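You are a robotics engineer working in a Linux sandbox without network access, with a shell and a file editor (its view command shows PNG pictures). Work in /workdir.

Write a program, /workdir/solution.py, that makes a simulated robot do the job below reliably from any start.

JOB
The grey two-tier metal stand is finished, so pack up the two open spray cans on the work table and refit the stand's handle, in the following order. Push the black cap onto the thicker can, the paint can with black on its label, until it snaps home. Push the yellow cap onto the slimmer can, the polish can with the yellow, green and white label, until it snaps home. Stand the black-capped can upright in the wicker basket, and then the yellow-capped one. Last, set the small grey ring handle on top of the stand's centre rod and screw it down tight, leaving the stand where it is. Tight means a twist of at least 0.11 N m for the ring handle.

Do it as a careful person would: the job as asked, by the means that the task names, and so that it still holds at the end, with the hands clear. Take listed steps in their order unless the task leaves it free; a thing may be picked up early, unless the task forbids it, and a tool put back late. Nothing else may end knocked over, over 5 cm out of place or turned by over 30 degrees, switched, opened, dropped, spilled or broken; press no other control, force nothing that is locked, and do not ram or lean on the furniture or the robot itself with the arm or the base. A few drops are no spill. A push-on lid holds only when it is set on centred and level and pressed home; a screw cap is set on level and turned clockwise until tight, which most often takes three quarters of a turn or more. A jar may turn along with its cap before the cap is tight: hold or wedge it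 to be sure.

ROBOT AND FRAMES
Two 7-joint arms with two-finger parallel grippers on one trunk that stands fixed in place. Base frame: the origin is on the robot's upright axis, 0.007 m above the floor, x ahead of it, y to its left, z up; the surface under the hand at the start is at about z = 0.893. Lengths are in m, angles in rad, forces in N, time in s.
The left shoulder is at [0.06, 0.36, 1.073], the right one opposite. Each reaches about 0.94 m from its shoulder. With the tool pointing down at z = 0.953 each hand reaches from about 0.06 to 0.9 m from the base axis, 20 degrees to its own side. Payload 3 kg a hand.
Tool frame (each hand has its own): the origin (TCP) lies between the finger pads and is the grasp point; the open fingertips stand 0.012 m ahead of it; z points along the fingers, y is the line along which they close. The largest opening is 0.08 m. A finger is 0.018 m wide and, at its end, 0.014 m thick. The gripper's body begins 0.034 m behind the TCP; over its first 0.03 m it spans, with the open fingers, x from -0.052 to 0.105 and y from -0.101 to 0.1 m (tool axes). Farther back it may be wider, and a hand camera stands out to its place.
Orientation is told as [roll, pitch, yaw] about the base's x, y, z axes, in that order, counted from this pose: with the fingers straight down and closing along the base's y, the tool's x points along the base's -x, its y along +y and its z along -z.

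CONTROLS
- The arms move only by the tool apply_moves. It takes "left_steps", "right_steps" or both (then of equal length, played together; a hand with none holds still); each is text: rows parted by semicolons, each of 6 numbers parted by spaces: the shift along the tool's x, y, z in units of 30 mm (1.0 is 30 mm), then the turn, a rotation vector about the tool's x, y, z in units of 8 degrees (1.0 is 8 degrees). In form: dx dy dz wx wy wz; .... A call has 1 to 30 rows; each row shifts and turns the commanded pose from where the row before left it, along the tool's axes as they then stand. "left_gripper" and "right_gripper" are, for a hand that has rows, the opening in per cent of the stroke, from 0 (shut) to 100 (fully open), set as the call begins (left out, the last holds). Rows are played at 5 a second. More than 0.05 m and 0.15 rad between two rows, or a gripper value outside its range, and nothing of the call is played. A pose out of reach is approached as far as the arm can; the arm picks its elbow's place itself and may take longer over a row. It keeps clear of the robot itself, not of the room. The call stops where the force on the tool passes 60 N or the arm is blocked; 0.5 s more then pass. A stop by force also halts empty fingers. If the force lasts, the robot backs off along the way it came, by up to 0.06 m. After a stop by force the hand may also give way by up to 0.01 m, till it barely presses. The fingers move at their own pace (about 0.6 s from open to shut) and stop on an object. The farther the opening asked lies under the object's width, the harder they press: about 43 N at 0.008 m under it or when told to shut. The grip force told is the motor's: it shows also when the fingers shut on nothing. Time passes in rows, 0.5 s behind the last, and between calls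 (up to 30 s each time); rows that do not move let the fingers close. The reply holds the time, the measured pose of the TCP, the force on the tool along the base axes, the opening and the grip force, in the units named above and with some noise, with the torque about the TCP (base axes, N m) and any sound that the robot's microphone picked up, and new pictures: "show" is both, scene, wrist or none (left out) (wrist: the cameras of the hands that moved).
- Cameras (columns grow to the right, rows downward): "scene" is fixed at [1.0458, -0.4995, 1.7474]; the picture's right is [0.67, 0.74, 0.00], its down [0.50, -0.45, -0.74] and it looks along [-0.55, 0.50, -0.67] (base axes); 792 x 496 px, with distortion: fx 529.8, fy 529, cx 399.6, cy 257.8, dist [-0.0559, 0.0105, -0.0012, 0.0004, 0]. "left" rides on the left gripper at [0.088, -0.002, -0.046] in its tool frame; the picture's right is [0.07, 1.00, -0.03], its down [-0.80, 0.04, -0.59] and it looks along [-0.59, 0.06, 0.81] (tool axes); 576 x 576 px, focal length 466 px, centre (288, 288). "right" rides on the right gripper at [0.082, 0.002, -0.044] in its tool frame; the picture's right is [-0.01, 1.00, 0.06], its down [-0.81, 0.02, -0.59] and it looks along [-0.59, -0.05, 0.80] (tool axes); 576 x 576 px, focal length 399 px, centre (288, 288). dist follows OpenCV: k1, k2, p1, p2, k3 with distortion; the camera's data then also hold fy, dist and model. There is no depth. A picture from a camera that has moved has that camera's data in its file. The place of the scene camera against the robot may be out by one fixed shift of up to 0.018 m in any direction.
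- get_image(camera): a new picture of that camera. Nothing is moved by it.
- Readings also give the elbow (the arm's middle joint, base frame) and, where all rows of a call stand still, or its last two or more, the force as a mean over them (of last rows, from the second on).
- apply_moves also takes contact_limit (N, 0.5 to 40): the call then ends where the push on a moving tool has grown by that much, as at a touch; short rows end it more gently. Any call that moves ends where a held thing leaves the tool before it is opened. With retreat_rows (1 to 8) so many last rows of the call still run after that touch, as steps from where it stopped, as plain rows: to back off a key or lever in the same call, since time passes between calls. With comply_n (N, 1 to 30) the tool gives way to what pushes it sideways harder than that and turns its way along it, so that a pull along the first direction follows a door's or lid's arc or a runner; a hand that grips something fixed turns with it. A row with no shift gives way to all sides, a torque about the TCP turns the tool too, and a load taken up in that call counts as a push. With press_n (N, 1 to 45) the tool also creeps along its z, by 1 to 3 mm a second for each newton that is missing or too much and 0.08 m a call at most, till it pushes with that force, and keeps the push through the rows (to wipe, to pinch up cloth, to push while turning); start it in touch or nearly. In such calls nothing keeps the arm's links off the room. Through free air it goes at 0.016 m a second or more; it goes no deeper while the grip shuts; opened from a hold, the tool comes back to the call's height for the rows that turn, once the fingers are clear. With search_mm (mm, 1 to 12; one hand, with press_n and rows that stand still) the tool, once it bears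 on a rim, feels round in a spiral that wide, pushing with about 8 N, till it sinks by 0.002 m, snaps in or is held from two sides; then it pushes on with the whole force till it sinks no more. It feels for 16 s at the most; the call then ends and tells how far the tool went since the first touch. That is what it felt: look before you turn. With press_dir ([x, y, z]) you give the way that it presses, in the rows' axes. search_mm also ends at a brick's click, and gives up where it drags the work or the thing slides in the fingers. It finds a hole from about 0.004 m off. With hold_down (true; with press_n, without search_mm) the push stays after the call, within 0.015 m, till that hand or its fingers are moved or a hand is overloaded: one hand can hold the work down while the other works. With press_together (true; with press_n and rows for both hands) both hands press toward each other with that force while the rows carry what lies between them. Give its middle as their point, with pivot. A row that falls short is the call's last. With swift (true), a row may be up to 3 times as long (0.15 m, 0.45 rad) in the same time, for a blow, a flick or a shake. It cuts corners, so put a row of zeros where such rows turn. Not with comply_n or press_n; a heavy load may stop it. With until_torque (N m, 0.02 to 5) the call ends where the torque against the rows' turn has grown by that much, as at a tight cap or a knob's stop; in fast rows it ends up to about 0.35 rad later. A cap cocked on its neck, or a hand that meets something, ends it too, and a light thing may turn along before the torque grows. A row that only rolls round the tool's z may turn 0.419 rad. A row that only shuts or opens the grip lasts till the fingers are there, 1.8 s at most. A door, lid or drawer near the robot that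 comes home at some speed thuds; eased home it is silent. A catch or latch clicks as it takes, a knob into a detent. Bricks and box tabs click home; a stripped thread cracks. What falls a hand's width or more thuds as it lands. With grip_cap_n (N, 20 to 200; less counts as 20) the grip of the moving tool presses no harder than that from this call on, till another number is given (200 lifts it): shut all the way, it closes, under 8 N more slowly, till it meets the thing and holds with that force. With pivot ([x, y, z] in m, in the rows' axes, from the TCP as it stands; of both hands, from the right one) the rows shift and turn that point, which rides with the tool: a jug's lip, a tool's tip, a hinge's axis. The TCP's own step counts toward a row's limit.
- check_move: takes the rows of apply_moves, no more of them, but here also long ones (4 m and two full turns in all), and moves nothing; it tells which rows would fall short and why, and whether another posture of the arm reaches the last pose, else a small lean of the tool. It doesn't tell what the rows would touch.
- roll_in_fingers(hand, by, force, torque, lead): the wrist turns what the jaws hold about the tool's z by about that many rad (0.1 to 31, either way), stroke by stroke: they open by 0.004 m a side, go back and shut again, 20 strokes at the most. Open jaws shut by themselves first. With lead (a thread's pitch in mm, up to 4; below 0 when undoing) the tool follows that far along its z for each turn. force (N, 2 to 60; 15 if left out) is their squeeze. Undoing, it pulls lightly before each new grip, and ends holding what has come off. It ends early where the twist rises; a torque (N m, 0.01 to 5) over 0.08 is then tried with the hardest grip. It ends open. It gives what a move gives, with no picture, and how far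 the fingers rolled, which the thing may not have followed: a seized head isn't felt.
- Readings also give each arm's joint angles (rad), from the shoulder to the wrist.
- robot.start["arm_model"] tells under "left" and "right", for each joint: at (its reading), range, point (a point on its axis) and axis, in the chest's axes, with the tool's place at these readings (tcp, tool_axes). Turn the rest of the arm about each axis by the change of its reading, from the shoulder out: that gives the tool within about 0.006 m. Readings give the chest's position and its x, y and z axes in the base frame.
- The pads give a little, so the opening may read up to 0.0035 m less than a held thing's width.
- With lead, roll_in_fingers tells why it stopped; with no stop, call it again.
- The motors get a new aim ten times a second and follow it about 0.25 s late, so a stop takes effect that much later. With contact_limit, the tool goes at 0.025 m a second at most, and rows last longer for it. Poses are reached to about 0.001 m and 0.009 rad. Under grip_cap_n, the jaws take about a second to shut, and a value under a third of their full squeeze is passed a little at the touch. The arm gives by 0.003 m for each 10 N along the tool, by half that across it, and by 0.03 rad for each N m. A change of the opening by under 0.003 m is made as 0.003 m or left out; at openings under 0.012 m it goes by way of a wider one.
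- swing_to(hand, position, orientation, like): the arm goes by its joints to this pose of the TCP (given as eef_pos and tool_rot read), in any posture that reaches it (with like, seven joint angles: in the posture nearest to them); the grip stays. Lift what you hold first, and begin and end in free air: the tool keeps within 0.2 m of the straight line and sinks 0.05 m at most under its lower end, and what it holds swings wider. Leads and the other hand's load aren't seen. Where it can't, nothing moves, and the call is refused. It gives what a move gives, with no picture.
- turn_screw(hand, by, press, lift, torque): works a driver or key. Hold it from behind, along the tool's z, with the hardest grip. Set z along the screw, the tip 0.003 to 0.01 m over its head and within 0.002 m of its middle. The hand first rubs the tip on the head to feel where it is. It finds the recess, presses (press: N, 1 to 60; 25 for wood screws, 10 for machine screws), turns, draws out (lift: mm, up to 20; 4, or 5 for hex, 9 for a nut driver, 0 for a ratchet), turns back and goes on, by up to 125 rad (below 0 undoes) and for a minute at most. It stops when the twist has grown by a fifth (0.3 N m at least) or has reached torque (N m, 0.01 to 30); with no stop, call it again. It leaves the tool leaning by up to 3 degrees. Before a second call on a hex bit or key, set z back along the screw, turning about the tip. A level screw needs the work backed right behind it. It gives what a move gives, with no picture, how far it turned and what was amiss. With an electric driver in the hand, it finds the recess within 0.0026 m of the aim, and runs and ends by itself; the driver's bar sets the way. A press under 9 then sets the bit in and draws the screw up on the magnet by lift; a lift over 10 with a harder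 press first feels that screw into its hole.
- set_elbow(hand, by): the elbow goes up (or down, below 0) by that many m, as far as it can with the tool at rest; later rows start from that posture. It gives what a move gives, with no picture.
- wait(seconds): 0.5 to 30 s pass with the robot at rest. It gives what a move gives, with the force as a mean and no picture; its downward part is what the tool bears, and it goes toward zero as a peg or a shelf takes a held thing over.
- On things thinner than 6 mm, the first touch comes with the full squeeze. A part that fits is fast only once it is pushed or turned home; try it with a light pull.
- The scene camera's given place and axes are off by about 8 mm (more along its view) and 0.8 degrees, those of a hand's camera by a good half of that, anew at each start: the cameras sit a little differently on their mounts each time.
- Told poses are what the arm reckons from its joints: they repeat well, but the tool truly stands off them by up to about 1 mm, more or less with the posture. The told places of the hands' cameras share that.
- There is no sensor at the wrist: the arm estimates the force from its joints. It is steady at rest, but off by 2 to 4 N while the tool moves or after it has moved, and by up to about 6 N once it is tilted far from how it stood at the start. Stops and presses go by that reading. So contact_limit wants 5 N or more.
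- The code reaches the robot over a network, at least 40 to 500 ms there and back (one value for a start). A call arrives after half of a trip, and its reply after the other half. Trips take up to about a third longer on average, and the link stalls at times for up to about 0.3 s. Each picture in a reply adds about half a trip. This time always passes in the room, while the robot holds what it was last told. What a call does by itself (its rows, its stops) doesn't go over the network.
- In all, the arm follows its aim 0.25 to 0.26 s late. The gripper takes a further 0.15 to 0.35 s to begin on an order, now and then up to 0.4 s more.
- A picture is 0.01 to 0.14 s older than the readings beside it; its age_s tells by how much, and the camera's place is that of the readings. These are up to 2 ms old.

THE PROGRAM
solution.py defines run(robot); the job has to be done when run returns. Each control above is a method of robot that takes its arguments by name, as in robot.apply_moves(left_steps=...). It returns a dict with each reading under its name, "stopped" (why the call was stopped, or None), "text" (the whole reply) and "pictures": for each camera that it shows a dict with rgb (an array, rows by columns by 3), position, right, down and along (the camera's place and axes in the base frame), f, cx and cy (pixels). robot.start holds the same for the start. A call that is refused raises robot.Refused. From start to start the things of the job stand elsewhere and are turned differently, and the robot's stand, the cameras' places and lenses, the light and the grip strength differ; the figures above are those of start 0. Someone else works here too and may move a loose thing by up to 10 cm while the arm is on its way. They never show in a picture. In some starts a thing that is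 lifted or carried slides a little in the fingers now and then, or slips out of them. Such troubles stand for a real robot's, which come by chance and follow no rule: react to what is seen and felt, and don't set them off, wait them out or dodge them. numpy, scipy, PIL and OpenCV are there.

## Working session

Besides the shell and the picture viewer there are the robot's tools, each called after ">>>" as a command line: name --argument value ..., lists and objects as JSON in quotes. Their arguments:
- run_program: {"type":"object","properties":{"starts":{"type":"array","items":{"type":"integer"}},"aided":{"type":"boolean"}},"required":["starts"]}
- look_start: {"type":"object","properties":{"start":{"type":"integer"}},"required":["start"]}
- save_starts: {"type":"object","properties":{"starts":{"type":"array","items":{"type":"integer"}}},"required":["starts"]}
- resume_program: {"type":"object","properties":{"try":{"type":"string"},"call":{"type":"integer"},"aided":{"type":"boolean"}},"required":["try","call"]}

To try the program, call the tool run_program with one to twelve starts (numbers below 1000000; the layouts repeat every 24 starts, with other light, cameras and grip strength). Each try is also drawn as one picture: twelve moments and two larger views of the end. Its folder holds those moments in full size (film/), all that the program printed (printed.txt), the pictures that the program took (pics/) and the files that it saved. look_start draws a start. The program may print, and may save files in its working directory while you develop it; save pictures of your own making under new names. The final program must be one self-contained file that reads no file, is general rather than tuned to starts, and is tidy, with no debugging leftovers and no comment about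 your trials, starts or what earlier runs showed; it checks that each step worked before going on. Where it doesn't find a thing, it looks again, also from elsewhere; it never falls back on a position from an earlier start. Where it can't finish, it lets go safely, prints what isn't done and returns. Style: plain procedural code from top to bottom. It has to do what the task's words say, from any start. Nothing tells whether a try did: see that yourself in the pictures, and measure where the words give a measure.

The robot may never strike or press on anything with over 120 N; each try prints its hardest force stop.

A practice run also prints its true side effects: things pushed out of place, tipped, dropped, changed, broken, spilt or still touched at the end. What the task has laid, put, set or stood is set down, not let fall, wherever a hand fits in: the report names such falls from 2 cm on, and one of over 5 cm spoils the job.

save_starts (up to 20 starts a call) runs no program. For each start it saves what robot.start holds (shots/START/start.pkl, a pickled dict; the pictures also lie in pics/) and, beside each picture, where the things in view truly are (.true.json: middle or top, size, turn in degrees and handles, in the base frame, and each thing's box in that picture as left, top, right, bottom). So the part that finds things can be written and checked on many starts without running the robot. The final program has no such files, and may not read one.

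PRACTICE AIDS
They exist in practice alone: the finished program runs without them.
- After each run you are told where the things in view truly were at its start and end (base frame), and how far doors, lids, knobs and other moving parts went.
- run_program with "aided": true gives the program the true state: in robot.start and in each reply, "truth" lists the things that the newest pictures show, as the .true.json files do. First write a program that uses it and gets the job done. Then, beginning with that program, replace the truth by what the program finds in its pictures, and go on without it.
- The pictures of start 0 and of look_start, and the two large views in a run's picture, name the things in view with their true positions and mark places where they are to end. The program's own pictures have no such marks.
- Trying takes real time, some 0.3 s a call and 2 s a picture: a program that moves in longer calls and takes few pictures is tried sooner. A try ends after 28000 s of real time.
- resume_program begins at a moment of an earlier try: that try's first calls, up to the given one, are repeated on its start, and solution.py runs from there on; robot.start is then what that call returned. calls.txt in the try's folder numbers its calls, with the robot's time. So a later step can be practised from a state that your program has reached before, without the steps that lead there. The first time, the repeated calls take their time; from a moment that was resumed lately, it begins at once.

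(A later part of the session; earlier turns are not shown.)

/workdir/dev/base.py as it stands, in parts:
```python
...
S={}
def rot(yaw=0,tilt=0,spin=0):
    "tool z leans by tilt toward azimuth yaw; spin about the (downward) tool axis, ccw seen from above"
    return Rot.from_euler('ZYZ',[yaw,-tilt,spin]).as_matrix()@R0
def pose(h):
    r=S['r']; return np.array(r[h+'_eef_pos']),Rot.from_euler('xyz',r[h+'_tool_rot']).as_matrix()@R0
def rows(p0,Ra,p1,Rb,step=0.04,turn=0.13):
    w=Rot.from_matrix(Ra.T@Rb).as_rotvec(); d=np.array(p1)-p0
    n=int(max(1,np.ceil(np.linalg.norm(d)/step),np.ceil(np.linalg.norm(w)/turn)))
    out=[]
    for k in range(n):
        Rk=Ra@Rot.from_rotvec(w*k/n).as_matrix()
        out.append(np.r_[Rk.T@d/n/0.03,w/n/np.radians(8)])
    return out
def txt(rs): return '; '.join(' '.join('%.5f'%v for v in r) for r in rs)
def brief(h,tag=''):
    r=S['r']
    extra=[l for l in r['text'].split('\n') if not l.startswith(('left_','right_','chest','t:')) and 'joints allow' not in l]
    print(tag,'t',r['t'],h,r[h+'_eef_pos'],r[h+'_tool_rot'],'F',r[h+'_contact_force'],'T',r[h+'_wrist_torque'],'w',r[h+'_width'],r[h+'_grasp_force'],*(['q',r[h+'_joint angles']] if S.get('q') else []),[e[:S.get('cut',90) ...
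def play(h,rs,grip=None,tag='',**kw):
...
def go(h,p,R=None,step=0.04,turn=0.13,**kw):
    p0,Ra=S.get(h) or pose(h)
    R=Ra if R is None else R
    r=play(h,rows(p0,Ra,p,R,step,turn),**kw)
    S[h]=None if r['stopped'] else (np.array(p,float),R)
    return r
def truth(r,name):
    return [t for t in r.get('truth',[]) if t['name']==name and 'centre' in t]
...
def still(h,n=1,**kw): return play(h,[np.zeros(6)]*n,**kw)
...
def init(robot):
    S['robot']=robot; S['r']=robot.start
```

View /workdir/tmp/a.png

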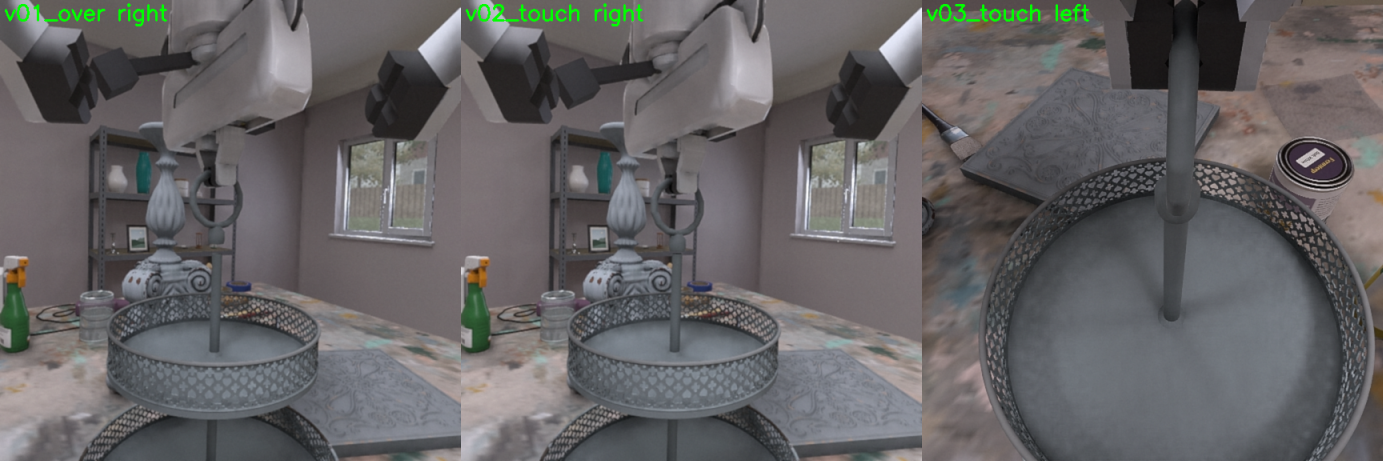

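>>> resume_program --try "006_start0" --call 51 --aided true

```text
start 0: the program ran to its end; ended at 117 s after 33 calls; force stops 0; side effects: stand/cap is still touched; picture: runs/007_start0/film.png
truly, at the start (base frame, m): spray can middle [0.857, -0.113, 0.984], turned 69.0 degrees; furniture polish can middle [0.667, 0.19, 0.997], turned -24.0 degrees; wicker basket top [0.588, -0.272, 0.9], turned -177.0 degrees; two-tier stand middle [0.562, 0.425, 1.043], turned 105.0 degrees
truly, at the end (base frame, m): spray can middle [0.857, -0.113, 0.984], turned 69.0 degrees; furniture polish can middle [0.667, 0.19, 0.997], turned -24.0 degrees; wicker basket top [0.588, -0.272, 0.9], turned -177.0 degrees; two-tier stand middle [0.56, 0.425, 1.043], turned 37.0 degrees; ring handle middle [0.559, 0.425, 1.229], turned -163.0 degrees; lid middle [0.548, 0.064, 0.92], turned 38.0 degrees; white paint lid middle [0.815, 0.262, 0.989], turned -163.0 degrees; lid middle [0.527, -0.03, 0.919], turned 55.0 degrees; white paint tin middle [0.815, 0.262, 0.94], turned -163.0 degrees
 -1.054] F [-0.3, -1.6, -1.1] T [0.01, -0.06, 0.08] w 0.0064 42.9 []
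      > ring handle [0.561, 0.425, 1.229] -60.0 0 [1.194, 1.264]
      > two-tier stand [0.561, 0.424, 1.043] 86.0 0 [0.893, 1.193]
turn t 97.1 left [0.5609, 0.4256, 1.2547] [0.003, -0.007, -1.253] F [0.3, -1.2, -0.3] T [0.16, -0.02, 0.12] w 0.0064 43.0 []
      > ring handle [0.561, 0.424, 1.23] -72.0 0 [1.195, 1.265]
      > two-tier stand [0.562, 0.424, 1.043] 80.0 0 [0.892, 1.194]
turn t 99.5 left [0.561, 0.426, 1.2546] [-0.002, -0.005, -1.449] F [0.2, 0.6, -1.2] T [-0.02, -0.03, 0.12] w 0.0064 43.2 []
      > ring handle [0.561, 0.425, 1.23] -83.0 0 [1.195, 1.265]
      > two-tier stand [0.56, 0.424, 1.043] 74.0 0 [0.892, 1.194]
turn t 102.0 left [0.561, 0.426, 1.2545] [0.0, -0.005, -1.65] F [-0.6, -0.4, -0.2] T [0.18, -0.08, 0.16] w 0.0064 43.3 []
      > ring handle [0.561, 0.425, 1.229] -95.0 0 [1.195, 1.264]
      > two-tier stand [0.56, 0.424, 1.043] 71.0 0 [0.892, 1.194]
turn t 104.4 left [0.5608, 0.4253, 1.2544] [0.002, 0.0, -1.85] F [0.3, 0.5, -1.2] T [0.03, -0.09, 0.1] w 0.0064 43.4 []
      > ring handle [0.56, 0.424, 1.229] -106.0 0 [1.194, 1.264]
      > two-tier stand [0.561, 0.425, 1.043] 66.0 0 [0.892, 1.193]
turn t 106.9 left [0.5612, 0.4255, 1.2543] [0.002, -0.003, -2.047] F [-0.1, -0.2, 0.5] T [0.09, -0.15, 0.09] w 0.0064 43.4 []
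      > ring handle [0.561, 0.424, 1.229] -117.0 0 [1.194, 1.264]
      > two-tier stand [0.56, 0.424, 1.043] 63.0 0 [0.893, 1.193]
turn t 109.3 left [0.5611, 0.4259, 1.2542] [0.002, -0.003, -2.255] F [-0.6, -1.0, -0.9] T [0.17, -0.16, 0.05] w 0.0064 43.1 []
      > ring handle [0.56, 0.425, 1.229] -129.0 0 [1.194, 1.264]
      > two-tier stand [0.56, 0.425, 1.043] 57.0 0 [0.893, 1.193]
turn t 111.7 left [0.5612, 0.426, 1.2542] [0.002, -0.003, -2.451] F [0.4, -1.0, -1.3] T [0.11, -0.06, 0.07] w 0.0064 42.6 []
      > ring handle [0.56, 0.425, 1.229] -140.0 0 [1.194, 1.264]
      > two-tier stand [0.56, 0.425, 1.043] 50.0 0 [0.893, 1.193]
turn t 114.2 left [0.5615, 0.4257, 1.2544] [0.007, -0.003, -2.649] F [-0.5, -0.4, -0.5] T [-0.1, -0.08, 0.03] w 0.0064 43.5 []
      > ring handle [0.56, 0.425, 1.229] -152.0 0 [1.194, 1.264]
      > two-tier stand [0.56, 0.424, 1.043] 44.0 0 [0.892, 1.194]
turn t 116.6 left [0.5605, 0.4258, 1.2544] [0.003, 0.0, -2.85] F [-0.6, 0.6, -0.5] T [-0.22, 0.03, 0.03] w 0.0064 42.6 []
      > ring handle [0.559, 0.425, 1.229] -163.0 0 [1.194, 1.264]
      > two-tier stand [0.56, 0.425, 1.043] 37.0 0 [0.893, 1.193]
```

```bash
cd /workdir; sed 's/two-tier stand/st/; s/ring handle/ring/' runs/007_start0/printed.txt | tr -d '\n' | sed 's/turn t/\n/g; s/  */ /g' | cut -c1-260
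```

```text
 t 75.3 left [0.561, 0.4252, 1.2595] [0.002, 0.009, 3.088] F [-0.2, 0.2, -1.1] T [-0.12, -0.08, -0.03] w 0.0801 0.1 [] > ring [0.562, 0.425, 1.229] -3.0 0 [1.194, 1.264] > st [0.562, 0.425, 1.043] 105.0 0 [0.893, 1.193]back t 78.1 left [0.5608, 0.4257, 1.2545]
 84.8 left [0.5611, 0.426, 1.2545] [-0.005, 0.0, -0.257] F [-0.6, -0.6, 0.3] T [-0.01, -0.03, -0.1] w 0.0064 43.0 [] > ring [0.562, 0.426, 1.23] -15.0 0 [1.195, 1.264] > st [0.562, 0.425, 1.043] 104.0 0 [0.893, 1.193]
 87.3 left [0.561, 0.4257, 1.2545] [-0.002, -0.002, -0.457] F [0.5, -0.6, -1.2] T [-0.08, -0.16, 0.01] w 0.0064 42.9 [] > ring [0.562, 0.425, 1.23] -26.0 0 [1.195, 1.264] > st [0.562, 0.426, 1.043] 100.0 0 [0.892, 1.194]
 89.8 left [0.5613, 0.426, 1.2545] [-0.007, -0.002, -0.656] F [-0.8, -0.2, -0.6] T [-0.08, -0.13, 0.1] w 0.0064 42.4 [] > ring [0.562, 0.425, 1.229] -38.0 0 [1.195, 1.264] > st [0.562, 0.425, 1.043] 97.0 0 [0.892, 1.193]
 92.2 left [0.5606, 0.4255, 1.2545] [-0.003, -0.005, -0.853] F [-1.3, -0.4, -1.5] T [-0.04, -0.1, 0.0] w 0.0064 43.0 [] > ring [0.561, 0.424, 1.23] -49.0 0 [1.195, 1.265] > st [0.562, 0.424, 1.043] 92.0 0 [0.892, 1.194]
 94.6 left [0.5609, 0.4258, 1.2544] [-0.002, -0.002, -1.054] F [-0.3, -1.6, -1.1] T [0.01, -0.06, 0.08] w 0.0064 42.9 [] > ring [0.561, 0.425, 1.229] -60.0 0 [1.194, 1.264] > st [0.561, 0.424, 1.043] 86.0 0 [0.893, 1.193]
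 97.1 left [0.5609, 0.4256, 1.2547] [0.003, -0.007, -1.253] F [0.3, -1.2, -0.3] T [0.16, -0.02, 0.12] w 0.0064 43.0 [] > ring [0.561, 0.424, 1.23] -72.0 0 [1.195, 1.265] > st [0.562, 0.424, 1.043] 80.0 0 [0.892, 1.194]
 99.5 left [0.561, 0.426, 1.2546] [-0.002, -0.005, -1.449] F [0.2, 0.6, -1.2] T [-0.02, -0.03, 0.12] w 0.0064 43.2 [] > ring [0.561, 0.425, 1.23] -83.0 0 [1.195, 1.265] > st [0.56, 0.424, 1.043] 74.0 0 [0.892, 1.194]
 102.0 left [0.561, 0.426, 1.2545] [0.0, -0.005, -1.65] F [-0.6, -0.4, -0.2] T [0.18, -0.08, 0.16] w 0.0064 43.3 [] > ring [0.561, 0.425, 1.229] -95.0 0 [1.195, 1.264] > st [0.56, 0.424, 1.043] 71.0 0 [0.892, 1.194]
 104.4 left [0.5608, 0.4253, 1.2544] [0.002, 0.0, -1.85] F [0.3, 0.5, -1.2] T [0.03, -0.09, 0.1] w 0.0064 43.4 [] > ring [0.56, 0.424, 1.229] -106.0 0 [1.194, 1.264] > st [0.561, 0.425, 1.043] 66.0 0 [0.892, 1.193]
 106.9 left [0.5612, 0.4255, 1.2543] [0.002, -0.003, -2.047] F [-0.1, -0.2, 0.5] T [0.09, -0.15, 0.09] w 0.0064 43.4 [] > ring [0.561, 0.424, 1.229] -117.0 0 [1.194, 1.264] > st [0.56, 0.424, 1.043] 63.0 0 [0.893, 1.193]
 109.3 left [0.5611, 0.4259, 1.2542] [0.002, -0.003, -2.255] F [-0.6, -1.0, -0.9] T [0.17, -0.16, 0.05] w 0.0064 43.1 [] > ring [0.56, 0.425, 1.229] -129.0 0 [1.194, 1.264] > st [0.56, 0.425, 1.043] 57.0 0 [0.893, 1.193]
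 111.7 left [0.5612, 0.426, 1.2542] [0.002, -0.003, -2.451] F [0.4, -1.0, -1.3] T [0.11, -0.06, 0.07] w 0.0064 42.6 [] > ring [0.56, 0.425, 1.229] -140.0 0 [1.194, 1.264] > st [0.56, 0.425, 1.043] 50.0 0 [0.893, 1.193]
 114.2 left [0.5615, 0.4257, 1.2544] [0.007, -0.003, -2.649] F [-0.5, -0.4, -0.5] T [-0.1, -0.08, 0.03] w 0.0064 43.5 [] > ring [0.56, 0.425, 1.229] -152.0 0 [1.194, 1.264] > st [0.56, 0.424, 1.043] 44.0 0 [0.892, 1.194]
 116.6 left [0.5605, 0.4258, 1.2544] [0.003, 0.0, -2.85] F [-0.6, 0.6, -0.5] T [-0.22, 0.03, 0.03] w 0.0064 42.6 [] > ring [0.559, 0.425, 1.229] -163.0 0 [1.194, 1.264] > st [0.56, 0.425, 1.043] 37.0 0 [0.893, 1.193]
```

```bash
cd /workdir; cat >> dev/base.py <<'E'
import builtins
LOG=open('log.txt','w')
def print(*a,**k): builtins.print(*a,**k,file=LOG,flush=True)
def st(cam='right'):
    r=S['robot'].get_image(camera=cam)
    print('          ',[(t['centre'],t['yaw'],t['tilt']) for n in ('ring handle','two-tier stand') for t in truth(r,n)])
    return r
E
cat dev/base.py > solution.py; cat >> solution.py <<'E'
def run(robot):
    init(robot); Z=0.893; up=np.array([0,0,1.]); h='left'; S['cut']=200
    still(h,1,grip=100)
    play(h,[np.array([0,0,0,0,0,-np.pi/10/np.radians(8)])]*10,tag='back')
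    play(h,[np.array([0,0,-0.005/0.03,0,0,0])],tag='back')
    still(h,1,grip=0)
    still(h,8,tag='zero',press_n=25)
    for k in range(16):
        r=play(h,[np.array([0,0,0,0,0,0.05/np.radians(8)])]*4+[np.zeros(6)]*4,tag='turn',press_n=25)
        st()
        if abs(r['left_wrist_torque'][2])>1.5: break
E
```

```text
(no output)
```

>>> resume_program --try "006_start0" --call 51 --aided true

```text
start 0: the program ran to its end; ended at 122 s after 37 calls; force stops 0; side effects: stand/cap is still touched; picture: runs/008_start0/film.png
truly, at the start (base frame, m): spray can middle [0.857, -0.113, 0.984], turned 69.0 degrees; furniture polish can middle [0.667, 0.19, 0.997], turned -24.0 degrees; wicker basket top [0.588, -0.272, 0.9], turned -177.0 degrees; two-tier stand middle [0.562, 0.425, 1.043], turned 105.0 degrees
truly, at the end (base frame, m): spray can middle [0.857, -0.113, 0.984], turned 69.0 degrees; furniture polish can middle [0.667, 0.19, 0.997], turned -24.0 degrees; wicker basket top [0.588, -0.272, 0.9], turned -177.0 degrees; two-tier stand middle [0.561, 0.425, 1.043], turned 105.0 degrees; ring handle middle [0.561, 0.425, 1.229], turned 174.0 degrees; lid middle [0.548, 0.064, 0.92], turned 38.0 degrees; white paint lid middle [0.815, 0.262, 0.989], turned -163.0 degrees; lid middle [0.527, -0.03, 0.919], turned 55.0 degrees; white paint tin middle [0.815, 0.262, 0.94], turned -163.0 degrees
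```

```bash
cd /workdir; cat runs/008_start0/log.txt | tr -d '\n' | sed 's/turn t/\n/g; s/zero t/\n/g; s/  */ /g' | cut -c1-260
```

```text
 t 75.3 left [0.5608, 0.4253, 1.2593] [0.002, 0.008, 3.087] F [-0.2, 0.3, -1.1] T [-0.12, -0.08, -0.02] w 0.0801 0.1 []back t 77.9 left [0.5611, 0.4259, 1.2547] [-0.007, -0.002, -0.054] F [0.1, 0.2, -0.4] T [-0.06, 0.05, 0.08] w 0.0801 0.1 []back t 78.8 left [
 83.0 left [0.5607, 0.4249, 1.2599] [-0.002, -0.012, -0.054] F [-4.3, -2.0, 24.5] T [0.09, -0.04, 0.04] w 0.0053 43.0 []
 85.2 left [0.5608, 0.4252, 1.2591] [0.005, -0.01, -0.253] F [-0.5, -0.5, 24.6] T [0.04, 0.09, 0.1] w 0.0053 43.0 [] [([0.562, 0.425, 1.229], -14.0, 0), ([0.562, 0.425, 1.043], 105.0, 0)]
 87.7 left [0.5608, 0.4251, 1.257] [0.007, -0.011, -0.457] F [-0.8, -0.1, 25.2] T [-0.02, -0.21, 0.2] w 0.0053 43.1 [] [([0.562, 0.425, 1.229], -26.0, 0), ([0.562, 0.425, 1.043], 105.0, 0)]
 90.1 left [0.5609, 0.4252, 1.2569] [0.012, -0.009, -0.655] F [-0.5, 1.1, 24.5] T [-0.22, -0.14, 0.11] w 0.0053 42.8 [] [([0.562, 0.425, 1.229], -37.0, 0), ([0.562, 0.425, 1.043], 105.0, 0)]
 92.5 left [0.5611, 0.4254, 1.2569] [0.009, -0.007, -0.851] F [-1.8, -0.4, 24.7] T [0.01, -0.15, -0.02] w 0.0053 42.6 [] [([0.562, 0.425, 1.229], -49.0, 0), ([0.562, 0.425, 1.043], 105.0, 0)]
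 94.9 left [0.5612, 0.4255, 1.2568] [0.014, -0.005, -1.053] F [-1.8, -1.2, 24.8] T [-0.15, -0.18, 0.05] w 0.0053 42.8 [] [([0.562, 0.425, 1.229], -60.0, 0), ([0.562, 0.425, 1.043], 105.0, 0)]
 97.4 left [0.5613, 0.4255, 1.2568] [0.016, -0.004, -1.253] F [1.3, 1.6, 25.9] T [-0.13, -0.04, 0.11] w 0.0053 43.2 [] [([0.562, 0.425, 1.229], -72.0, 0), ([0.562, 0.425, 1.043], 105.0, 0)]
 99.8 left [0.5618, 0.4259, 1.2566] [0.016, -0.001, -1.454] F [1.8, 1.2, 25.0] T [-0.03, -0.07, 0.09] w 0.0053 42.9 [] [([0.562, 0.425, 1.229], -83.0, 0), ([0.562, 0.425, 1.043], 105.0, 0)]
 102.2 left [0.5619, 0.4259, 1.2565] [0.018, 0.002, -1.649] F [4.3, 0.9, 25.9] T [0.0, 0.0, 0.09] w 0.0053 42.6 [] [([0.562, 0.425, 1.229], -95.0, 0), ([0.562, 0.425, 1.043], 105.0, 0)]
 104.7 left [0.5621, 0.4259, 1.2565] [0.019, 0.002, -1.852] F [5.7, 1.3, 24.8] T [-0.1, 0.05, 0.15] w 0.0053 42.7 [] [([0.562, 0.425, 1.229], -106.0, 0), ([0.562, 0.425, 1.043], 105.0, 0)]
 107.1 left [0.5623, 0.4259, 1.2565] [0.012, 0.007, -2.051] F [5.7, 0.9, 26.4] T [-0.22, 0.03, 0.16] w 0.0053 43.0 [] [([0.562, 0.425, 1.229], -118.0, 0), ([0.562, 0.425, 1.043], 105.0, 0)]
 109.5 left [0.5624, 0.4258, 1.2564] [0.01, 0.007, -2.255] F [5.5, 0.1, 25.3] T [-0.02, 0.06, 0.13] w 0.0053 42.6 [] [([0.562, 0.425, 1.229], -129.0, 0), ([0.562, 0.425, 1.043], 105.0, 0)]
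 112.0 left [0.5626, 0.4256, 1.2564] [0.007, 0.009, -2.449] F [3.8, 0.9, 24.3] T [-0.15, -0.12, 0.09] w 0.0053 43.3 [] [([0.562, 0.425, 1.229], -140.0, 0), ([0.562, 0.425, 1.043], 105.0, 0)]
 114.4 left [0.5622, 0.4256, 1.2565] [0.005, 0.012, -2.652] F [6.1, -1.7, 25.2] T [-0.09, 0.12, 0.09] w 0.0053 42.8 [] [([0.561, 0.425, 1.229], -152.0, 0), ([0.561, 0.425, 1.043], 105.0, 0)]
 116.8 left [0.5622, 0.425, 1.2564] [0.001, 0.018, -2.849] F [5.6, 1.7, 24.2] T [-0.23, 0.04, 0.0] w 0.0053 42.7 [] [([0.561, 0.425, 1.229], -163.0, 0), ([0.561, 0.425, 1.043], 105.0, 0)]
 119.2 left [0.5622, 0.4247, 1.2563] [0.002, 0.014, -3.046] F [5.8, -0.5, 23.6] T [0.02, -0.35, 0.08] w 0.0053 42.9 [] [([0.561, 0.425, 1.229], -175.0, 0), ([0.561, 0.425, 1.043], 105.0, 0)]
 121.8 left [0.5624, 0.4245, 1.2562] [-0.002, 0.014, 3.035] F [3.5, -3.2, 23.9] T [0.07, -0.17, 0.03] w 0.0053 43.0 [] [([0.561, 0.425, 1.229], 174.0, 0), ([0.561, 0.425, 1.043], 105.0, 0)]
```

```bash
cd /workdir; tail -1 runs/008_start0/calls.txt; cat dev/base.py > solution.py; cat >> solution.py <<'E'
def run(robot):
    init(robot); Z=0.893; up=np.array([0,0,1.]); h='left'; S['cut']=200
    for j in range(2):
        still(h,8,press_n=1,tag='ease')
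        still(h,1,grip=100)
        play(h,[np.array([0,0,0,0,0,-np.pi/10/np.radians(8)])]*10,tag='back')
        still(h,1,grip=0)
        still(h,8,tag='zero',press_n=20)
        for k in range(11):
            r=play(h,[np.array([0,0,0,0,0,0.0714/np.radians(8)])]*4+[np.zeros(6)]*4,tag='turn',press_n=20)
            t=truth(st(),'two-tier stand')[0]
            if abs(r['left_wrist_torque'][2])>1.5 or t['yaw']<80: return
E
```

```text
88 121.9 s get_image
```

>>> resume_program --try "008_start0" --call 88 --aided true

```text
start 0: the program ran to its end; ended at 197 s after 54 calls; force stops 0; side effects: stand/cap is still touched; picture: runs/009_start0/film.png
truly, at the start (base frame, m): spray can middle [0.857, -0.113, 0.984], turned 69.0 degrees; furniture polish can middle [0.667, 0.19, 0.997], turned -24.0 degrees; wicker basket top [0.588, -0.272, 0.9], turned -177.0 degrees; two-tier stand middle [0.562, 0.425, 1.043], turned 105.0 degrees
truly, at the end (base frame, m): spray can middle [0.857, -0.113, 0.984], turned 69.0 degrees; furniture polish can middle [0.667, 0.19, 0.997], turned -24.0 degrees; wicker basket top [0.588, -0.272, 0.9], turned -177.0 degrees; two-tier stand middle [0.56, 0.425, 1.043], turned 101.0 degrees; ring handle middle [0.56, 0.425, 1.228], turned 176.0 degrees; lid middle [0.548, 0.064, 0.92], turned 38.0 degrees; white paint lid middle [0.815, 0.262, 0.989], turned -163.0 degrees; lid middle [0.527, -0.03, 0.919], turned 55.0 degrees; white paint tin middle [0.815, 0.262, 0.94], turned -163.0 degrees
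```

```bash
cd /workdir; cat runs/009_start0/log.txt | tr -d '\n' | sed 's/turn t/\n/g; s/zero t/\nzero/g; s/ease t/\nease/g; s/  */ /g' | cut -c1-230
```

```text
ease 124.2 left [0.5614, 0.4257, 1.2565] [0.005, 0.002, 3.035] F [0.6, -0.3, 1.5] T [-0.05, -0.18, 0.01] w 0.0053 43.5 [] t 125.9 left [0.5611, 0.426, 1.256] [0.003, 0.0, 3.035] F [-0.8, -0.5, -1.3] T [0.12, -0.03, 0.11] w 0.0801 
zero 132.3 left [0.5607, 0.4249, 1.256] [0.0, -0.009, -0.108] F [0.2, -3.2, 20.3] T [0.02, 0.15, 0.0] w 0.0056 43.0 []
 134.6 left [0.5608, 0.4249, 1.256] [0.002, -0.009, -0.391] F [0.3, -2.4, 20.7] T [0.05, -0.05, -0.05] w 0.0056 43.0 [] [([0.561, 0.424, 1.229], 158.0, 0), ([0.561, 0.424, 1.043], 104.0, 0)]
 137.0 left [0.5609, 0.425, 1.2559] [0.005, -0.009, -0.682] F [-0.3, -2.4, 20.7] T [-0.01, -0.18, 0.1] w 0.0056 43.4 [] [([0.561, 0.424, 1.229], 141.0, 0), ([0.561, 0.424, 1.043], 104.0, 0)]
 139.4 left [0.5609, 0.425, 1.2559] [0.009, -0.007, -0.967] F [-1.2, -2.4, 19.8] T [-0.05, -0.29, -0.01] w 0.0056 43.1 [] [([0.561, 0.424, 1.229], 125.0, 0), ([0.561, 0.424, 1.043], 104.0, 0)]
 141.8 left [0.5609, 0.425, 1.2558] [0.01, -0.007, -1.253] F [1.2, -0.3, 21.1] T [-0.09, -0.03, 0.05] w 0.0056 42.7 [] [([0.561, 0.424, 1.229], 108.0, 0), ([0.561, 0.424, 1.043], 104.0, 0)]
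 144.3 left [0.561, 0.4251, 1.2558] [0.01, -0.005, -1.532] F [1.3, -0.3, 20.5] T [0.06, -0.01, 0.07] w 0.0056 43.7 [] [([0.561, 0.424, 1.229], 92.0, 0), ([0.561, 0.424, 1.043], 104.0, 0)]
 146.7 left [0.561, 0.4251, 1.2558] [0.011, -0.004, -1.822] F [2.2, -0.9, 19.2] T [0.1, -0.04, 0.16] w 0.0056 43.1 [] [([0.561, 0.424, 1.229], 75.0, 0), ([0.561, 0.424, 1.043], 104.0, 0)]
 149.1 left [0.5611, 0.4251, 1.2558] [0.011, 0.002, -2.105] F [3.2, 0.2, 18.5] T [-0.23, 0.32, 0.1] w 0.0056 43.0 [] [([0.561, 0.424, 1.228], 59.0, 0), ([0.561, 0.424, 1.043], 104.0, 0)]
 151.5 left [0.5612, 0.4251, 1.2557] [0.011, 0.005, -2.391] F [2.8, -2.7, 19.3] T [0.26, 0.05, -0.01] w 0.0056 43.1 [] [([0.561, 0.424, 1.228], 43.0, 0), ([0.561, 0.424, 1.043], 104.0, 0)]
 154.0 left [0.5615, 0.4247, 1.2556] [0.004, 0.009, -2.675] F [2.6, -1.8, 20.9] T [-0.02, 0.15, 0.11] w 0.0056 43.2 [] [([0.561, 0.424, 1.228], 27.0, 0), ([0.561, 0.424, 1.043], 104.0, 0)]
 156.4 left [0.5615, 0.4246, 1.2556] [0.003, 0.008, -2.967] F [1.7, -1.0, 19.7] T [0.04, -0.06, -0.04] w 0.0056 43.0 [] [([0.561, 0.424, 1.228], 10.0, 0), ([0.561, 0.424, 1.043], 104.0, 0)]
 159.0 left [0.5615, 0.4245, 1.2555] [0.002, 0.009, 3.037] F [2.3, -1.8, 20.0] T [0.12, -0.08, 0.03] w 0.0056 43.1 [] [([0.561, 0.424, 1.228], -6.0, 0), ([0.561, 0.424, 1.043], 104.0, 0)]
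ease 161.5 left [0.561, 0.4252, 1.2558] [0.006, 0.005, 3.028] F [0.8, -1.4, 0.0] T [0.04, -0.06, 0.0] w 0.0056 43.5 [] t 163.3 left [0.5607, 0.4254, 1.2555] [0.005, 0.003, 3.033] F [-0.2, 0.1, -2.3] T [0.06, -0.09, 0.0] w 0.0795 0
zero 169.8 left [0.5606, 0.4248, 1.2552] [0.0, -0.011, -0.105] F [-2.8, -1.8, 21.0] T [0.09, 0.14, 0.09] w 0.0059 42.7 []
 172.0 left [0.5607, 0.4249, 1.2552] [0.003, -0.009, -0.394] F [-0.7, -2.4, 20.1] T [0.2, -0.08, 0.06] w 0.0059 42.8 [] [([0.561, 0.425, 1.228], -23.0, 0), ([0.561, 0.424, 1.043], 104.0, 0)]
 174.4 left [0.5607, 0.425, 1.2551] [0.005, -0.009, -0.679] F [-1.6, -1.6, 20.1] T [-0.05, -0.06, 0.07] w 0.0059 42.8 [] [([0.561, 0.425, 1.228], -39.0, 0), ([0.561, 0.424, 1.043], 104.0, 0)]
 176.8 left [0.5608, 0.4251, 1.2551] [0.009, -0.009, -0.967] F [-1.7, -2.0, 20.1] T [0.01, -0.07, 0.01] w 0.0059 43.3 [] [([0.561, 0.425, 1.228], -55.0, 0), ([0.561, 0.424, 1.043], 104.0, 0)]
 179.4 left [0.5608, 0.4251, 1.255] [0.012, -0.007, -1.246] F [2.1, -0.9, 20.1] T [0.03, 0.05, 0.03] w 0.0059 42.7 [] [([0.561, 0.424, 1.228], -71.0, 0), ([0.561, 0.425, 1.043], 104.0, 0)]
 181.8 left [0.5609, 0.4251, 1.255] [0.014, -0.004, -1.538] F [2.7, -1.1, 19.6] T [-0.18, -0.05, 0.07] w 0.0059 43.0 [] [([0.561, 0.425, 1.228], -88.0, 0), ([0.561, 0.425, 1.043], 104.0, 0)]
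 184.3 left [0.561, 0.4251, 1.255] [0.016, -0.002, -1.824] F [3.6, -0.8, 20.4] T [-0.13, 0.1, 0.11] w 0.0059 42.4 [] [([0.561, 0.425, 1.228], -105.0, 0), ([0.561, 0.425, 1.043], 104.0, 0)]
 186.7 left [0.5611, 0.4251, 1.255] [0.016, 0.0, -2.105] F [2.6, -0.9, 20.4] T [-0.06, 0.04, 0.01] w 0.0059 42.6 [] [([0.561, 0.425, 1.228], -121.0, 0), ([0.561, 0.425, 1.043], 104.0, 0)]
 189.1 left [0.5611, 0.425, 1.2549] [0.014, 0.005, -2.393] F [2.6, -1.2, 18.5] T [0.06, 0.05, 0.03] w 0.0059 43.3 [] [([0.561, 0.425, 1.228], -137.0, 0), ([0.561, 0.425, 1.043], 104.0, 0)]
 191.5 left [0.5613, 0.425, 1.2548] [0.009, 0.009, -2.677] F [2.8, -0.9, 19.6] T [-0.14, 0.04, 0.13] w 0.0059 43.2 [] [([0.561, 0.425, 1.228], -153.0, 0), ([0.561, 0.425, 1.043], 104.0, 0)]
 194.0 left [0.5613, 0.4249, 1.2548] [0.005, 0.009, -2.961] F [2.0, -2.7, 18.3] T [0.14, -0.14, 0.11] w 0.0059 43.5 [] [([0.561, 0.425, 1.228], -169.0, 0), ([0.561, 0.425, 1.043], 104.0, 0)]
 196.4 left [0.5603, 0.4252, 1.2548] [-0.002, 0.01, 3.039] F [-2.8, -3.1, 19.3] T [0.04, -0.12, 0.37] w 0.0059 43.2 [] [([0.56, 0.425, 1.228], 176.0, 0), ([0.56, 0.425, 1.043], 101.0, 0)]
```

```bash
cd /workdir; tail -1 runs/009_start0/calls.txt; cat dev/base.py > solution.py; cat >> solution.py <<'E'
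def run(robot):
    init(robot); Z=0.893; up=np.array([0,0,1.]); h='left'; S['cut']=200
    for f in (20,20,20,20,20,12,12,12,30,30,30,40,40,40):
            r=play(h,[np.zeros(6)]*4+[np.array([0,0,0,0,0,0.01/np.radians(8)])]*3+[np.zeros(6)]*4,tag='turn',press_n=f)
            t=truth(st(),'two-tier stand')[0]
E
```

```text
142 196.5 s get_image
```

>>> resume_program --try "009_start0" --call 142 --aided true

```text
start 0: the program ran to its end; ended at 239 s after 28 calls; force stops 0; side effects: stand/cap is still touched; picture: runs/010_start0/film.png
truly, at the start (base frame, m): spray can middle [0.857, -0.113, 0.984], turned 69.0 degrees; furniture polish can middle [0.667, 0.19, 0.997], turned -24.0 degrees; wicker basket top [0.588, -0.272, 0.9], turned -177.0 degrees; two-tier stand middle [0.562, 0.425, 1.043], turned 105.0 degrees
truly, at the end (base frame, m): spray can middle [0.857, -0.113, 0.984], turned 69.0 degrees; furniture polish can middle [0.667, 0.19, 0.997], turned -24.0 degrees; wicker basket top [0.588, -0.272, 0.9], turned -177.0 degrees; two-tier stand middle [0.56, 0.426, 1.043], turned 88.0 degrees; ring handle middle [0.56, 0.426, 1.228], turned 164.0 degrees; lid middle [0.548, 0.064, 0.92], turned 38.0 degrees; white paint lid middle [0.815, 0.262, 0.989], turned -163.0 degrees; lid middle [0.527, -0.03, 0.919], turned 55.0 degrees; white paint tin middle [0.815, 0.262, 0.94], turned -163.0 degrees
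```

```bash
cd /workdir; cat runs/010_start0/log.txt | tr -d '\n' | sed 's/turn t/\n/g; s/zero t/\nzero/g; s/ease t/\nease/g; s/  */ /g' | cut -c1-230
```

```text
 199.4 left [0.5603, 0.4253, 1.2547] [-0.002, 0.014, 3.024] F [0.3, -2.1, 21.3] T [0.03, 0.03, 0.66] w 0.0059 42.8 [] [([0.56, 0.425, 1.228], 176.0, 0), ([0.56, 0.425, 1.043], 101.0, 0)]
 202.4 left [0.5603, 0.4253, 1.2546] [-0.002, 0.018, 3.0] F [0.3, -2.2, 19.3] T [-0.02, 0.08, 0.94] w 0.0059 43.1 [] [([0.56, 0.425, 1.228], 176.0, 0), ([0.56, 0.425, 1.043], 101.0, 0)]
 205.4 left [0.5605, 0.4261, 1.2547] [-0.002, 0.014, 2.962] F [-2.9, -0.5, 19.3] T [-0.01, -0.06, 0.49] w 0.0059 42.9 [] [([0.56, 0.426, 1.228], 173.0, 0), ([0.56, 0.426, 1.043], 98.0, 0)]
 208.5 left [0.5605, 0.4262, 1.2547] [-0.007, 0.012, 2.941] F [-0.1, -1.8, 19.8] T [0.07, -0.01, 0.75] w 0.0059 42.8 [] [([0.56, 0.426, 1.228], 173.0, 0), ([0.56, 0.426, 1.043], 98.0, 0)]
 211.5 left [0.5605, 0.4261, 1.2545] [-0.005, 0.014, 2.909] F [-1.1, -1.2, 20.9] T [0.03, -0.15, 0.89] w 0.0062 43.0 [] [([0.56, 0.426, 1.228], 173.0, 0), ([0.56, 0.426, 1.043], 98.0, 0)]
 214.5 left [0.5605, 0.4261, 1.2545] [-0.004, 0.01, 2.866] F [0.0, -0.7, 11.8] T [0.15, 0.12, 0.24] w 0.0059 43.0 [] [([0.56, 0.426, 1.228], 167.0, 0), ([0.56, 0.426, 1.043], 92.0, 0)]
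 217.6 left [0.5611, 0.4258, 1.2544] [-0.002, 0.009, 2.835] F [-0.3, -0.1, 11.2] T [0.05, -0.08, 0.32] w 0.0059 42.7 [] [([0.56, 0.426, 1.228], 165.0, 0), ([0.56, 0.426, 1.043], 90.0, 0)]
 220.7 left [0.5611, 0.4258, 1.2545] [0.002, 0.011, 2.807] F [0.7, -0.5, 11.5] T [0.13, 0.1, 0.42] w 0.0059 43.3 [] [([0.561, 0.426, 1.228], 164.0, 0), ([0.561, 0.426, 1.043], 89.0, 0)]
 223.8 left [0.5611, 0.4258, 1.2544] [-0.011, 0.016, 2.786] F [3.9, 1.6, 29.4] T [0.09, 0.13, 0.66] w 0.0062 43.2 [] [([0.56, 0.426, 1.228], 164.0, 0), ([0.56, 0.426, 1.043], 89.0, 0)]
 226.9 left [0.5611, 0.4257, 1.2542] [-0.007, 0.021, 2.763] F [1.3, -1.1, 31.3] T [0.06, 0.03, 0.84] w 0.0062 43.0 [] [([0.56, 0.426, 1.228], 164.0, 0), ([0.56, 0.426, 1.043], 89.0, 0)]
 230.0 left [0.5611, 0.4256, 1.2539] [-0.007, 0.022, 2.737] F [0.3, -0.5, 29.7] T [0.0, -0.09, 0.86] w 0.0067 43.1 [] [([0.56, 0.426, 1.228], 164.0, 0), ([0.56, 0.426, 1.043], 89.0, 0)]
 233.1 left [0.5613, 0.4257, 1.2535] [-0.003, 0.023, 2.707] F [0.2, -1.9, 41.2] T [0.14, 0.05, 0.89] w 0.0073 43.4 [] [([0.56, 0.426, 1.228], 164.0, 0), ([0.56, 0.426, 1.043], 89.0, 0)]
 236.1 left [0.5614, 0.4257, 1.2534] [-0.005, 0.016, 2.679] F [-1.7, -1.8, 40.9] T [0.12, 0.06, 0.91] w 0.0078 42.8 [] [([0.56, 0.426, 1.228], 164.0, 0), ([0.56, 0.426, 1.043], 89.0, 0)]
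 239.1 left [0.5614, 0.4257, 1.2533] [-0.002, 0.017, 2.651] F [-1.0, -1.8, 41.0] T [0.0, 0.28, 0.95] w 0.0087 43.0 [] [([0.56, 0.426, 1.228], 164.0, 0), ([0.56, 0.426, 1.043], 88.0, 0)]
```

```bash
cd /workdir; sed -n 36,41p runs/006_start0/calls.txt; cat dev/base.py > solution.py; cat >> solution.py <<'E'
def run(robot):
    init(robot); Z=0.893; up=np.array([0,0,1.]); h='left'; S['cut']=40
    rod=np.array([0.562,0.425,1.193]); R=rot(0)
    for off in (0.009,0.007,0.0055,0.004,0.003,0.002):
        print('OFF',off)
        p=rod+[0,off,0]
        S[h]=None
        go(h,p+up*0.075,R); st()
        go(h,p+up*0.058,R,step=0.001,contact_limit=5,tag='touch'); st()
        r=play(h,[np.zeros(6)]*3+[np.array([0,0,0,0,0,0.1/np.radians(8)])]*8+[np.zeros(6)]*3,press_n=6,tag='turn'); st()
        still(h,8,press_n=1,tag='ease')
        play(h,[np.array([0,0,-0.001/0.03,0,0,0])]*6+[np.zeros(6)]*4,tag='pull')
        if truth(st(),'two-tier stand')[0]['centre'][2]>1.0445: break
        play(h,[np.array([0,0,-0.01/0.03,0,0,0])],tag='up')
E
```

```text
36 55.2 s apply_moves
37 57.7 s apply_moves
38 58.5 s apply_moves
39 58.6 s get_image
40 61.1 s apply_moves
41 62.8 s apply_moves
```

>>> resume_program --try "006_start0" --call 39 --aided true

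```text
start 0: the program ran to its end; ended at 103 s after 29 calls; force stops 0; side effects: stand/cap is still touched; picture: runs/011_start0/film.png
truly, at the start (base frame, m): spray can middle [0.857, -0.113, 0.984], turned 69.0 degrees; furniture polish can middle [0.667, 0.19, 0.997], turned -24.0 degrees; wicker basket top [0.588, -0.272, 0.9], turned -177.0 degrees; two-tier stand middle [0.562, 0.425, 1.043], turned 105.0 degrees
truly, at the end (base frame, m): spray can middle [0.857, -0.113, 0.984], turned 69.0 degrees; furniture polish can middle [0.667, 0.19, 0.997], turned -24.0 degrees; wicker basket top [0.588, -0.272, 0.9], turned -177.0 degrees; two-tier stand middle [0.562, 0.428, 1.048], turned 105.0 degrees; ring handle middle [0.562, 0.43, 1.235], turned 134.0 degrees; lid middle [0.548, 0.064, 0.92], turned 38.0 degrees; white paint lid middle [0.815, 0.262, 0.989], turned -163.0 degrees; lid middle [0.527, -0.03, 0.919], turned 55.0 degrees
```

```bash
cd /workdir; cat > dev/lg.sh <<'E'
#!/bin/bash
python3 - "$@" <<'P'
import sys,glob,re
d=sorted(glob.glob('/workdir/runs/%s*'%(sys.argv[1] if len(sys.argv)>1 else '')))[-1]
s=open(d+'/log.txt').read()
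s=re.sub(r'\n      +',' ',s); s=re.sub(r' t [\d.]+ ',' ',s); s=s.replace(', ',' ').replace(' []','').replace("stopped in row",'stop')
print(s)
P
E
chmod +x dev/lg.sh; dev/lg.sh | grep -v '^up'
```

```text
OFF 0.009
 left [0.5616 0.4346 1.2681] [-0.002 0.002 -0.004] F [-1.0 -0.9 -1.7] T [0.16 -0.08 0.18] w 0.0056 43.1 [([0.562 0.436 1.238] 180.0 2) ([0.562 0.425 1.043] 105.0 0)]
touch left [0.5619 0.4345 1.258] [-0.002 0.002 -0.004] F [-0.2 0.1 -0.7] T [0.03 0.05 0.12] w 0.0056 43.3 ['stop 13 (left hand): the force'] [([0.562 0.435 1.228] 180.0 2) ([0.562 0.425 1.043] 105.0 0)]
turn left [0.5624 0.4347 1.2578] [0.005 -0.002 -0.798] F [0.5 -1.7 5.3] T [0.11 -0.23 0.06] w 0.0053 43.0 [([0.564 0.434 1.228] 134.0 2) ([0.562 0.425 1.043] 105.0 0)]
ease left [0.562 0.4344 1.2578] [0.003 0.004 -0.799] F [-0.7 -0.7 2.2] T [0.16 -0.17 0.06] w 0.0053 43.3
pull left [0.5617 0.4343 1.2628] [0.003 0.004 -0.799] F [0.4 -0.7 -0.9] T [0.14 -0.1 -0.02] w 0.0053 43.0 [([0.563 0.434 1.233] 134.0 2) ([0.562 0.425 1.043] 105.0 0)]
OFF 0.007
 left [0.5624 0.432 1.2674] [0.001 0.003 -0.009] F [0.3 -0.7 -0.5] T [0.17 -0.01 0.07] w 0.0053 42.5 [([0.563 0.432 1.237] 180.0 2) ([0.562 0.425 1.043] 105.0 0)]
touch left [0.5622 0.4317 1.258] [0.002 0.005 -0.001] F [0.3 -0.8 -0.6] T [0.16 0.09 0.07] w 0.0053 43.0 ['stop 13 (left hand): the force'] [([0.563 0.432 1.228] -180.0 2) ([0.562 0.425 1.043] 105.0 0)]
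turn left [0.5627 0.4315 1.2578] [0.0 -0.007 -0.801] F [0.6 -1.1 5.5] T [0.06 -0.11 0.18] w 0.0053 43.2 [([0.563 0.43 1.228] 134.0 3) ([0.562 0.425 1.043] 105.0 0)]
ease left [0.5623 0.432 1.2577] [-0.003 -0.004 -0.801] F [-0.2 0.1 2.6] T [0.06 -0.05 0.17] w 0.0053 42.5
pull left [0.562 0.4322 1.2625] [-0.003 -0.004 -0.801] F [-0.1 -0.1 -1.7] T [0.05 -0.03 0.06] w 0.0053 43.4 [([0.563 0.43 1.233] 134.0 3) ([0.562 0.425 1.043] 105.0 0)]
OFF 0.0055
 left [0.5625 0.4305 1.2686] [0.002 0.0 -0.007] F [0.2 -0.4 -1.5] T [0.04 -0.08 0.05] w 0.0053 42.9 [([0.564 0.43 1.238] 179.0 2) ([0.562 0.425 1.043] 105.0 0)]
touch left [0.5618 0.4303 1.2578] [0.002 0.002 0.0] F [0.3 -0.4 -1.4] T [0.04 -0.06 0.06] w 0.0053 42.7 ['stop 15 (left hand): the force'] [([0.563 0.43 1.228] 180.0 2) ([0.562 0.425 1.043] 105.0 0)]
turn left [0.5628 0.4294 1.2588] [0.004 0.0 -0.801] F [0.3 -2.8 6.5] T [0.07 0.15 0.0] w 0.0053 42.8 [([0.562 0.429 1.231] 134.0 1) ([0.562 0.427 1.044] 105.0 1)]
ease left [0.5627 0.4298 1.2589] [0.002 0.0 -0.801] F [-0.1 -2.0 2.2] T [0.0 -0.02 0.01] w 0.0053 42.9
pull left [0.5625 0.4304 1.2631] [0.002 0.002 -0.801] F [-0.8 0.5 -5.4] T [-0.03 -0.16 0.06] w 0.0053 42.9 [([0.562 0.43 1.235] 134.0 1) ([0.562 0.428 1.048] 105.0 1)]
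```

```bash
cd /workdir
cat dev/base.py > solution.py; cat >> solution.py <<'E'
def both(goals,**kw):
    rs={h:rows(*(S.get(h) or pose(h)),*g) for h,g in goals.items()}
    n=max(len(r) for r in rs.values())+1
    a={h+'_steps':txt(r+[np.zeros(6)]*(n-len(r))) for h,r in rs.items()}
    S['r']=r=S['robot'].apply_moves(**a,**kw)
    for h,g in goals.items():
        S[h]=(np.array(g[0],float),g[1]) if 'reach' not in r['text'] else None
        brief(h)
    return r
def run(robot):
    init(robot); S['q']=1; S['cut']=200
    out=[robot.start]
    L=[([0.40,0.15,1.38],rot(0,0,-0.1)),([0.42,0.48,1.40],rot(0,0.1,-0.7)),([0.60,0.36,1.38],rot(0,0.35,-1.7)),([0.58,0.22,1.38],rot(-0.2,0.65,-2.9))]
    Rr=[([0.40,-0.2,1.38],rot(0,0,0.1)),([0.40,-0.58,1.40],rot(0,0,0.3)),([0.60,-0.50,1.38],rot(0,0.35,1.5)),([0.62,-0.26,1.38],rot(0.1,0.75,2.9))]
    for l,r in zip(L,Rr):
        out.append(both({'left':l,'right':r},show='wrist'))
    out.append(robot.get_image(camera='scene'))
    tr=[]
    both({'left':([0.42,0.3,1.4],rot(0,0,-1.0)),'right':([0.42,-0.2,1.38],rot(0,0,1.0))})
    for y in (-0.15,0.0):
        tr+=go('right',[0.48,y,1.2],rot(0,-0.1,1.2),show='wrist')['truth']
        out.append(S['r'])
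    pickle.dump((out,tr),open('survey.pkl','wb'))
E
```

```text
(no output)
```

>>> run_program --starts '[1,10]' --aided true

```text
start 1: the program ran to its end; ended at 19 s after 8 calls; force stops 0; side effects: none; picture: runs/012_start1/film.png
truly, at the start (base frame, m): spray can middle [0.891, 0.033, 0.994], turned 164.0 degrees; furniture polish can middle [0.772, 0.085, 0.994], turned -106.0 degrees; wicker basket top [0.764, -0.519, 0.93], turned 76.0 degrees; two-tier stand middle [0.496, 0.433, 1.052], turned 179.0 degrees
truly, at the end (base frame, m): spray can middle [0.891, 0.033, 0.994], turned 164.0 degrees; furniture polish can middle [0.772, 0.085, 0.994], turned -106.0 degrees; wicker basket top [0.764, -0.519, 0.93], turned 76.0 degrees; two-tier stand middle [0.496, 0.433, 1.052], turned 179.0 degrees; lid middle [0.608, -0.044, 0.928], turned 44.0 degrees; lid middle [0.64, 0.082, 0.927], turned 39.0 degrees; ring handle middle [0.522, 0.233, 0.908], turned 139.0 degrees

start 10: the program ran to its end; ended at 19 s after 8 calls; force stops 0; side effects: none; picture: runs/012_start10/film.png
truly, at the start (base frame, m): spray can middle [0.961, -0.26, 1.004], turned 100.0 degrees; furniture polish can middle [0.936, -0.027, 1.015], turned 84.0 degrees; wicker basket top [0.679, -0.32, 0.917], turned -174.0 degrees; two-tier stand middle [0.699, 0.31, 1.06], turned -168.0 degrees
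truly, at the end (base frame, m): spray can middle [0.961, -0.26, 1.004], turned 100.0 degrees; furniture polish can middle [0.936, -0.027, 1.015], turned 84.0 degrees; wicker basket top [0.679, -0.32, 0.917], turned -174.0 degrees; two-tier stand middle [0.699, 0.31, 1.06], turned -168.0 degrees; lid middle [0.604, -0.102, 0.937], turned 95.0 degrees; lid middle [0.636, 0.05, 0.938], turned 130.0 degrees; ring handle middle [0.519, 0.195, 0.915], turned 118.0 degrees
```

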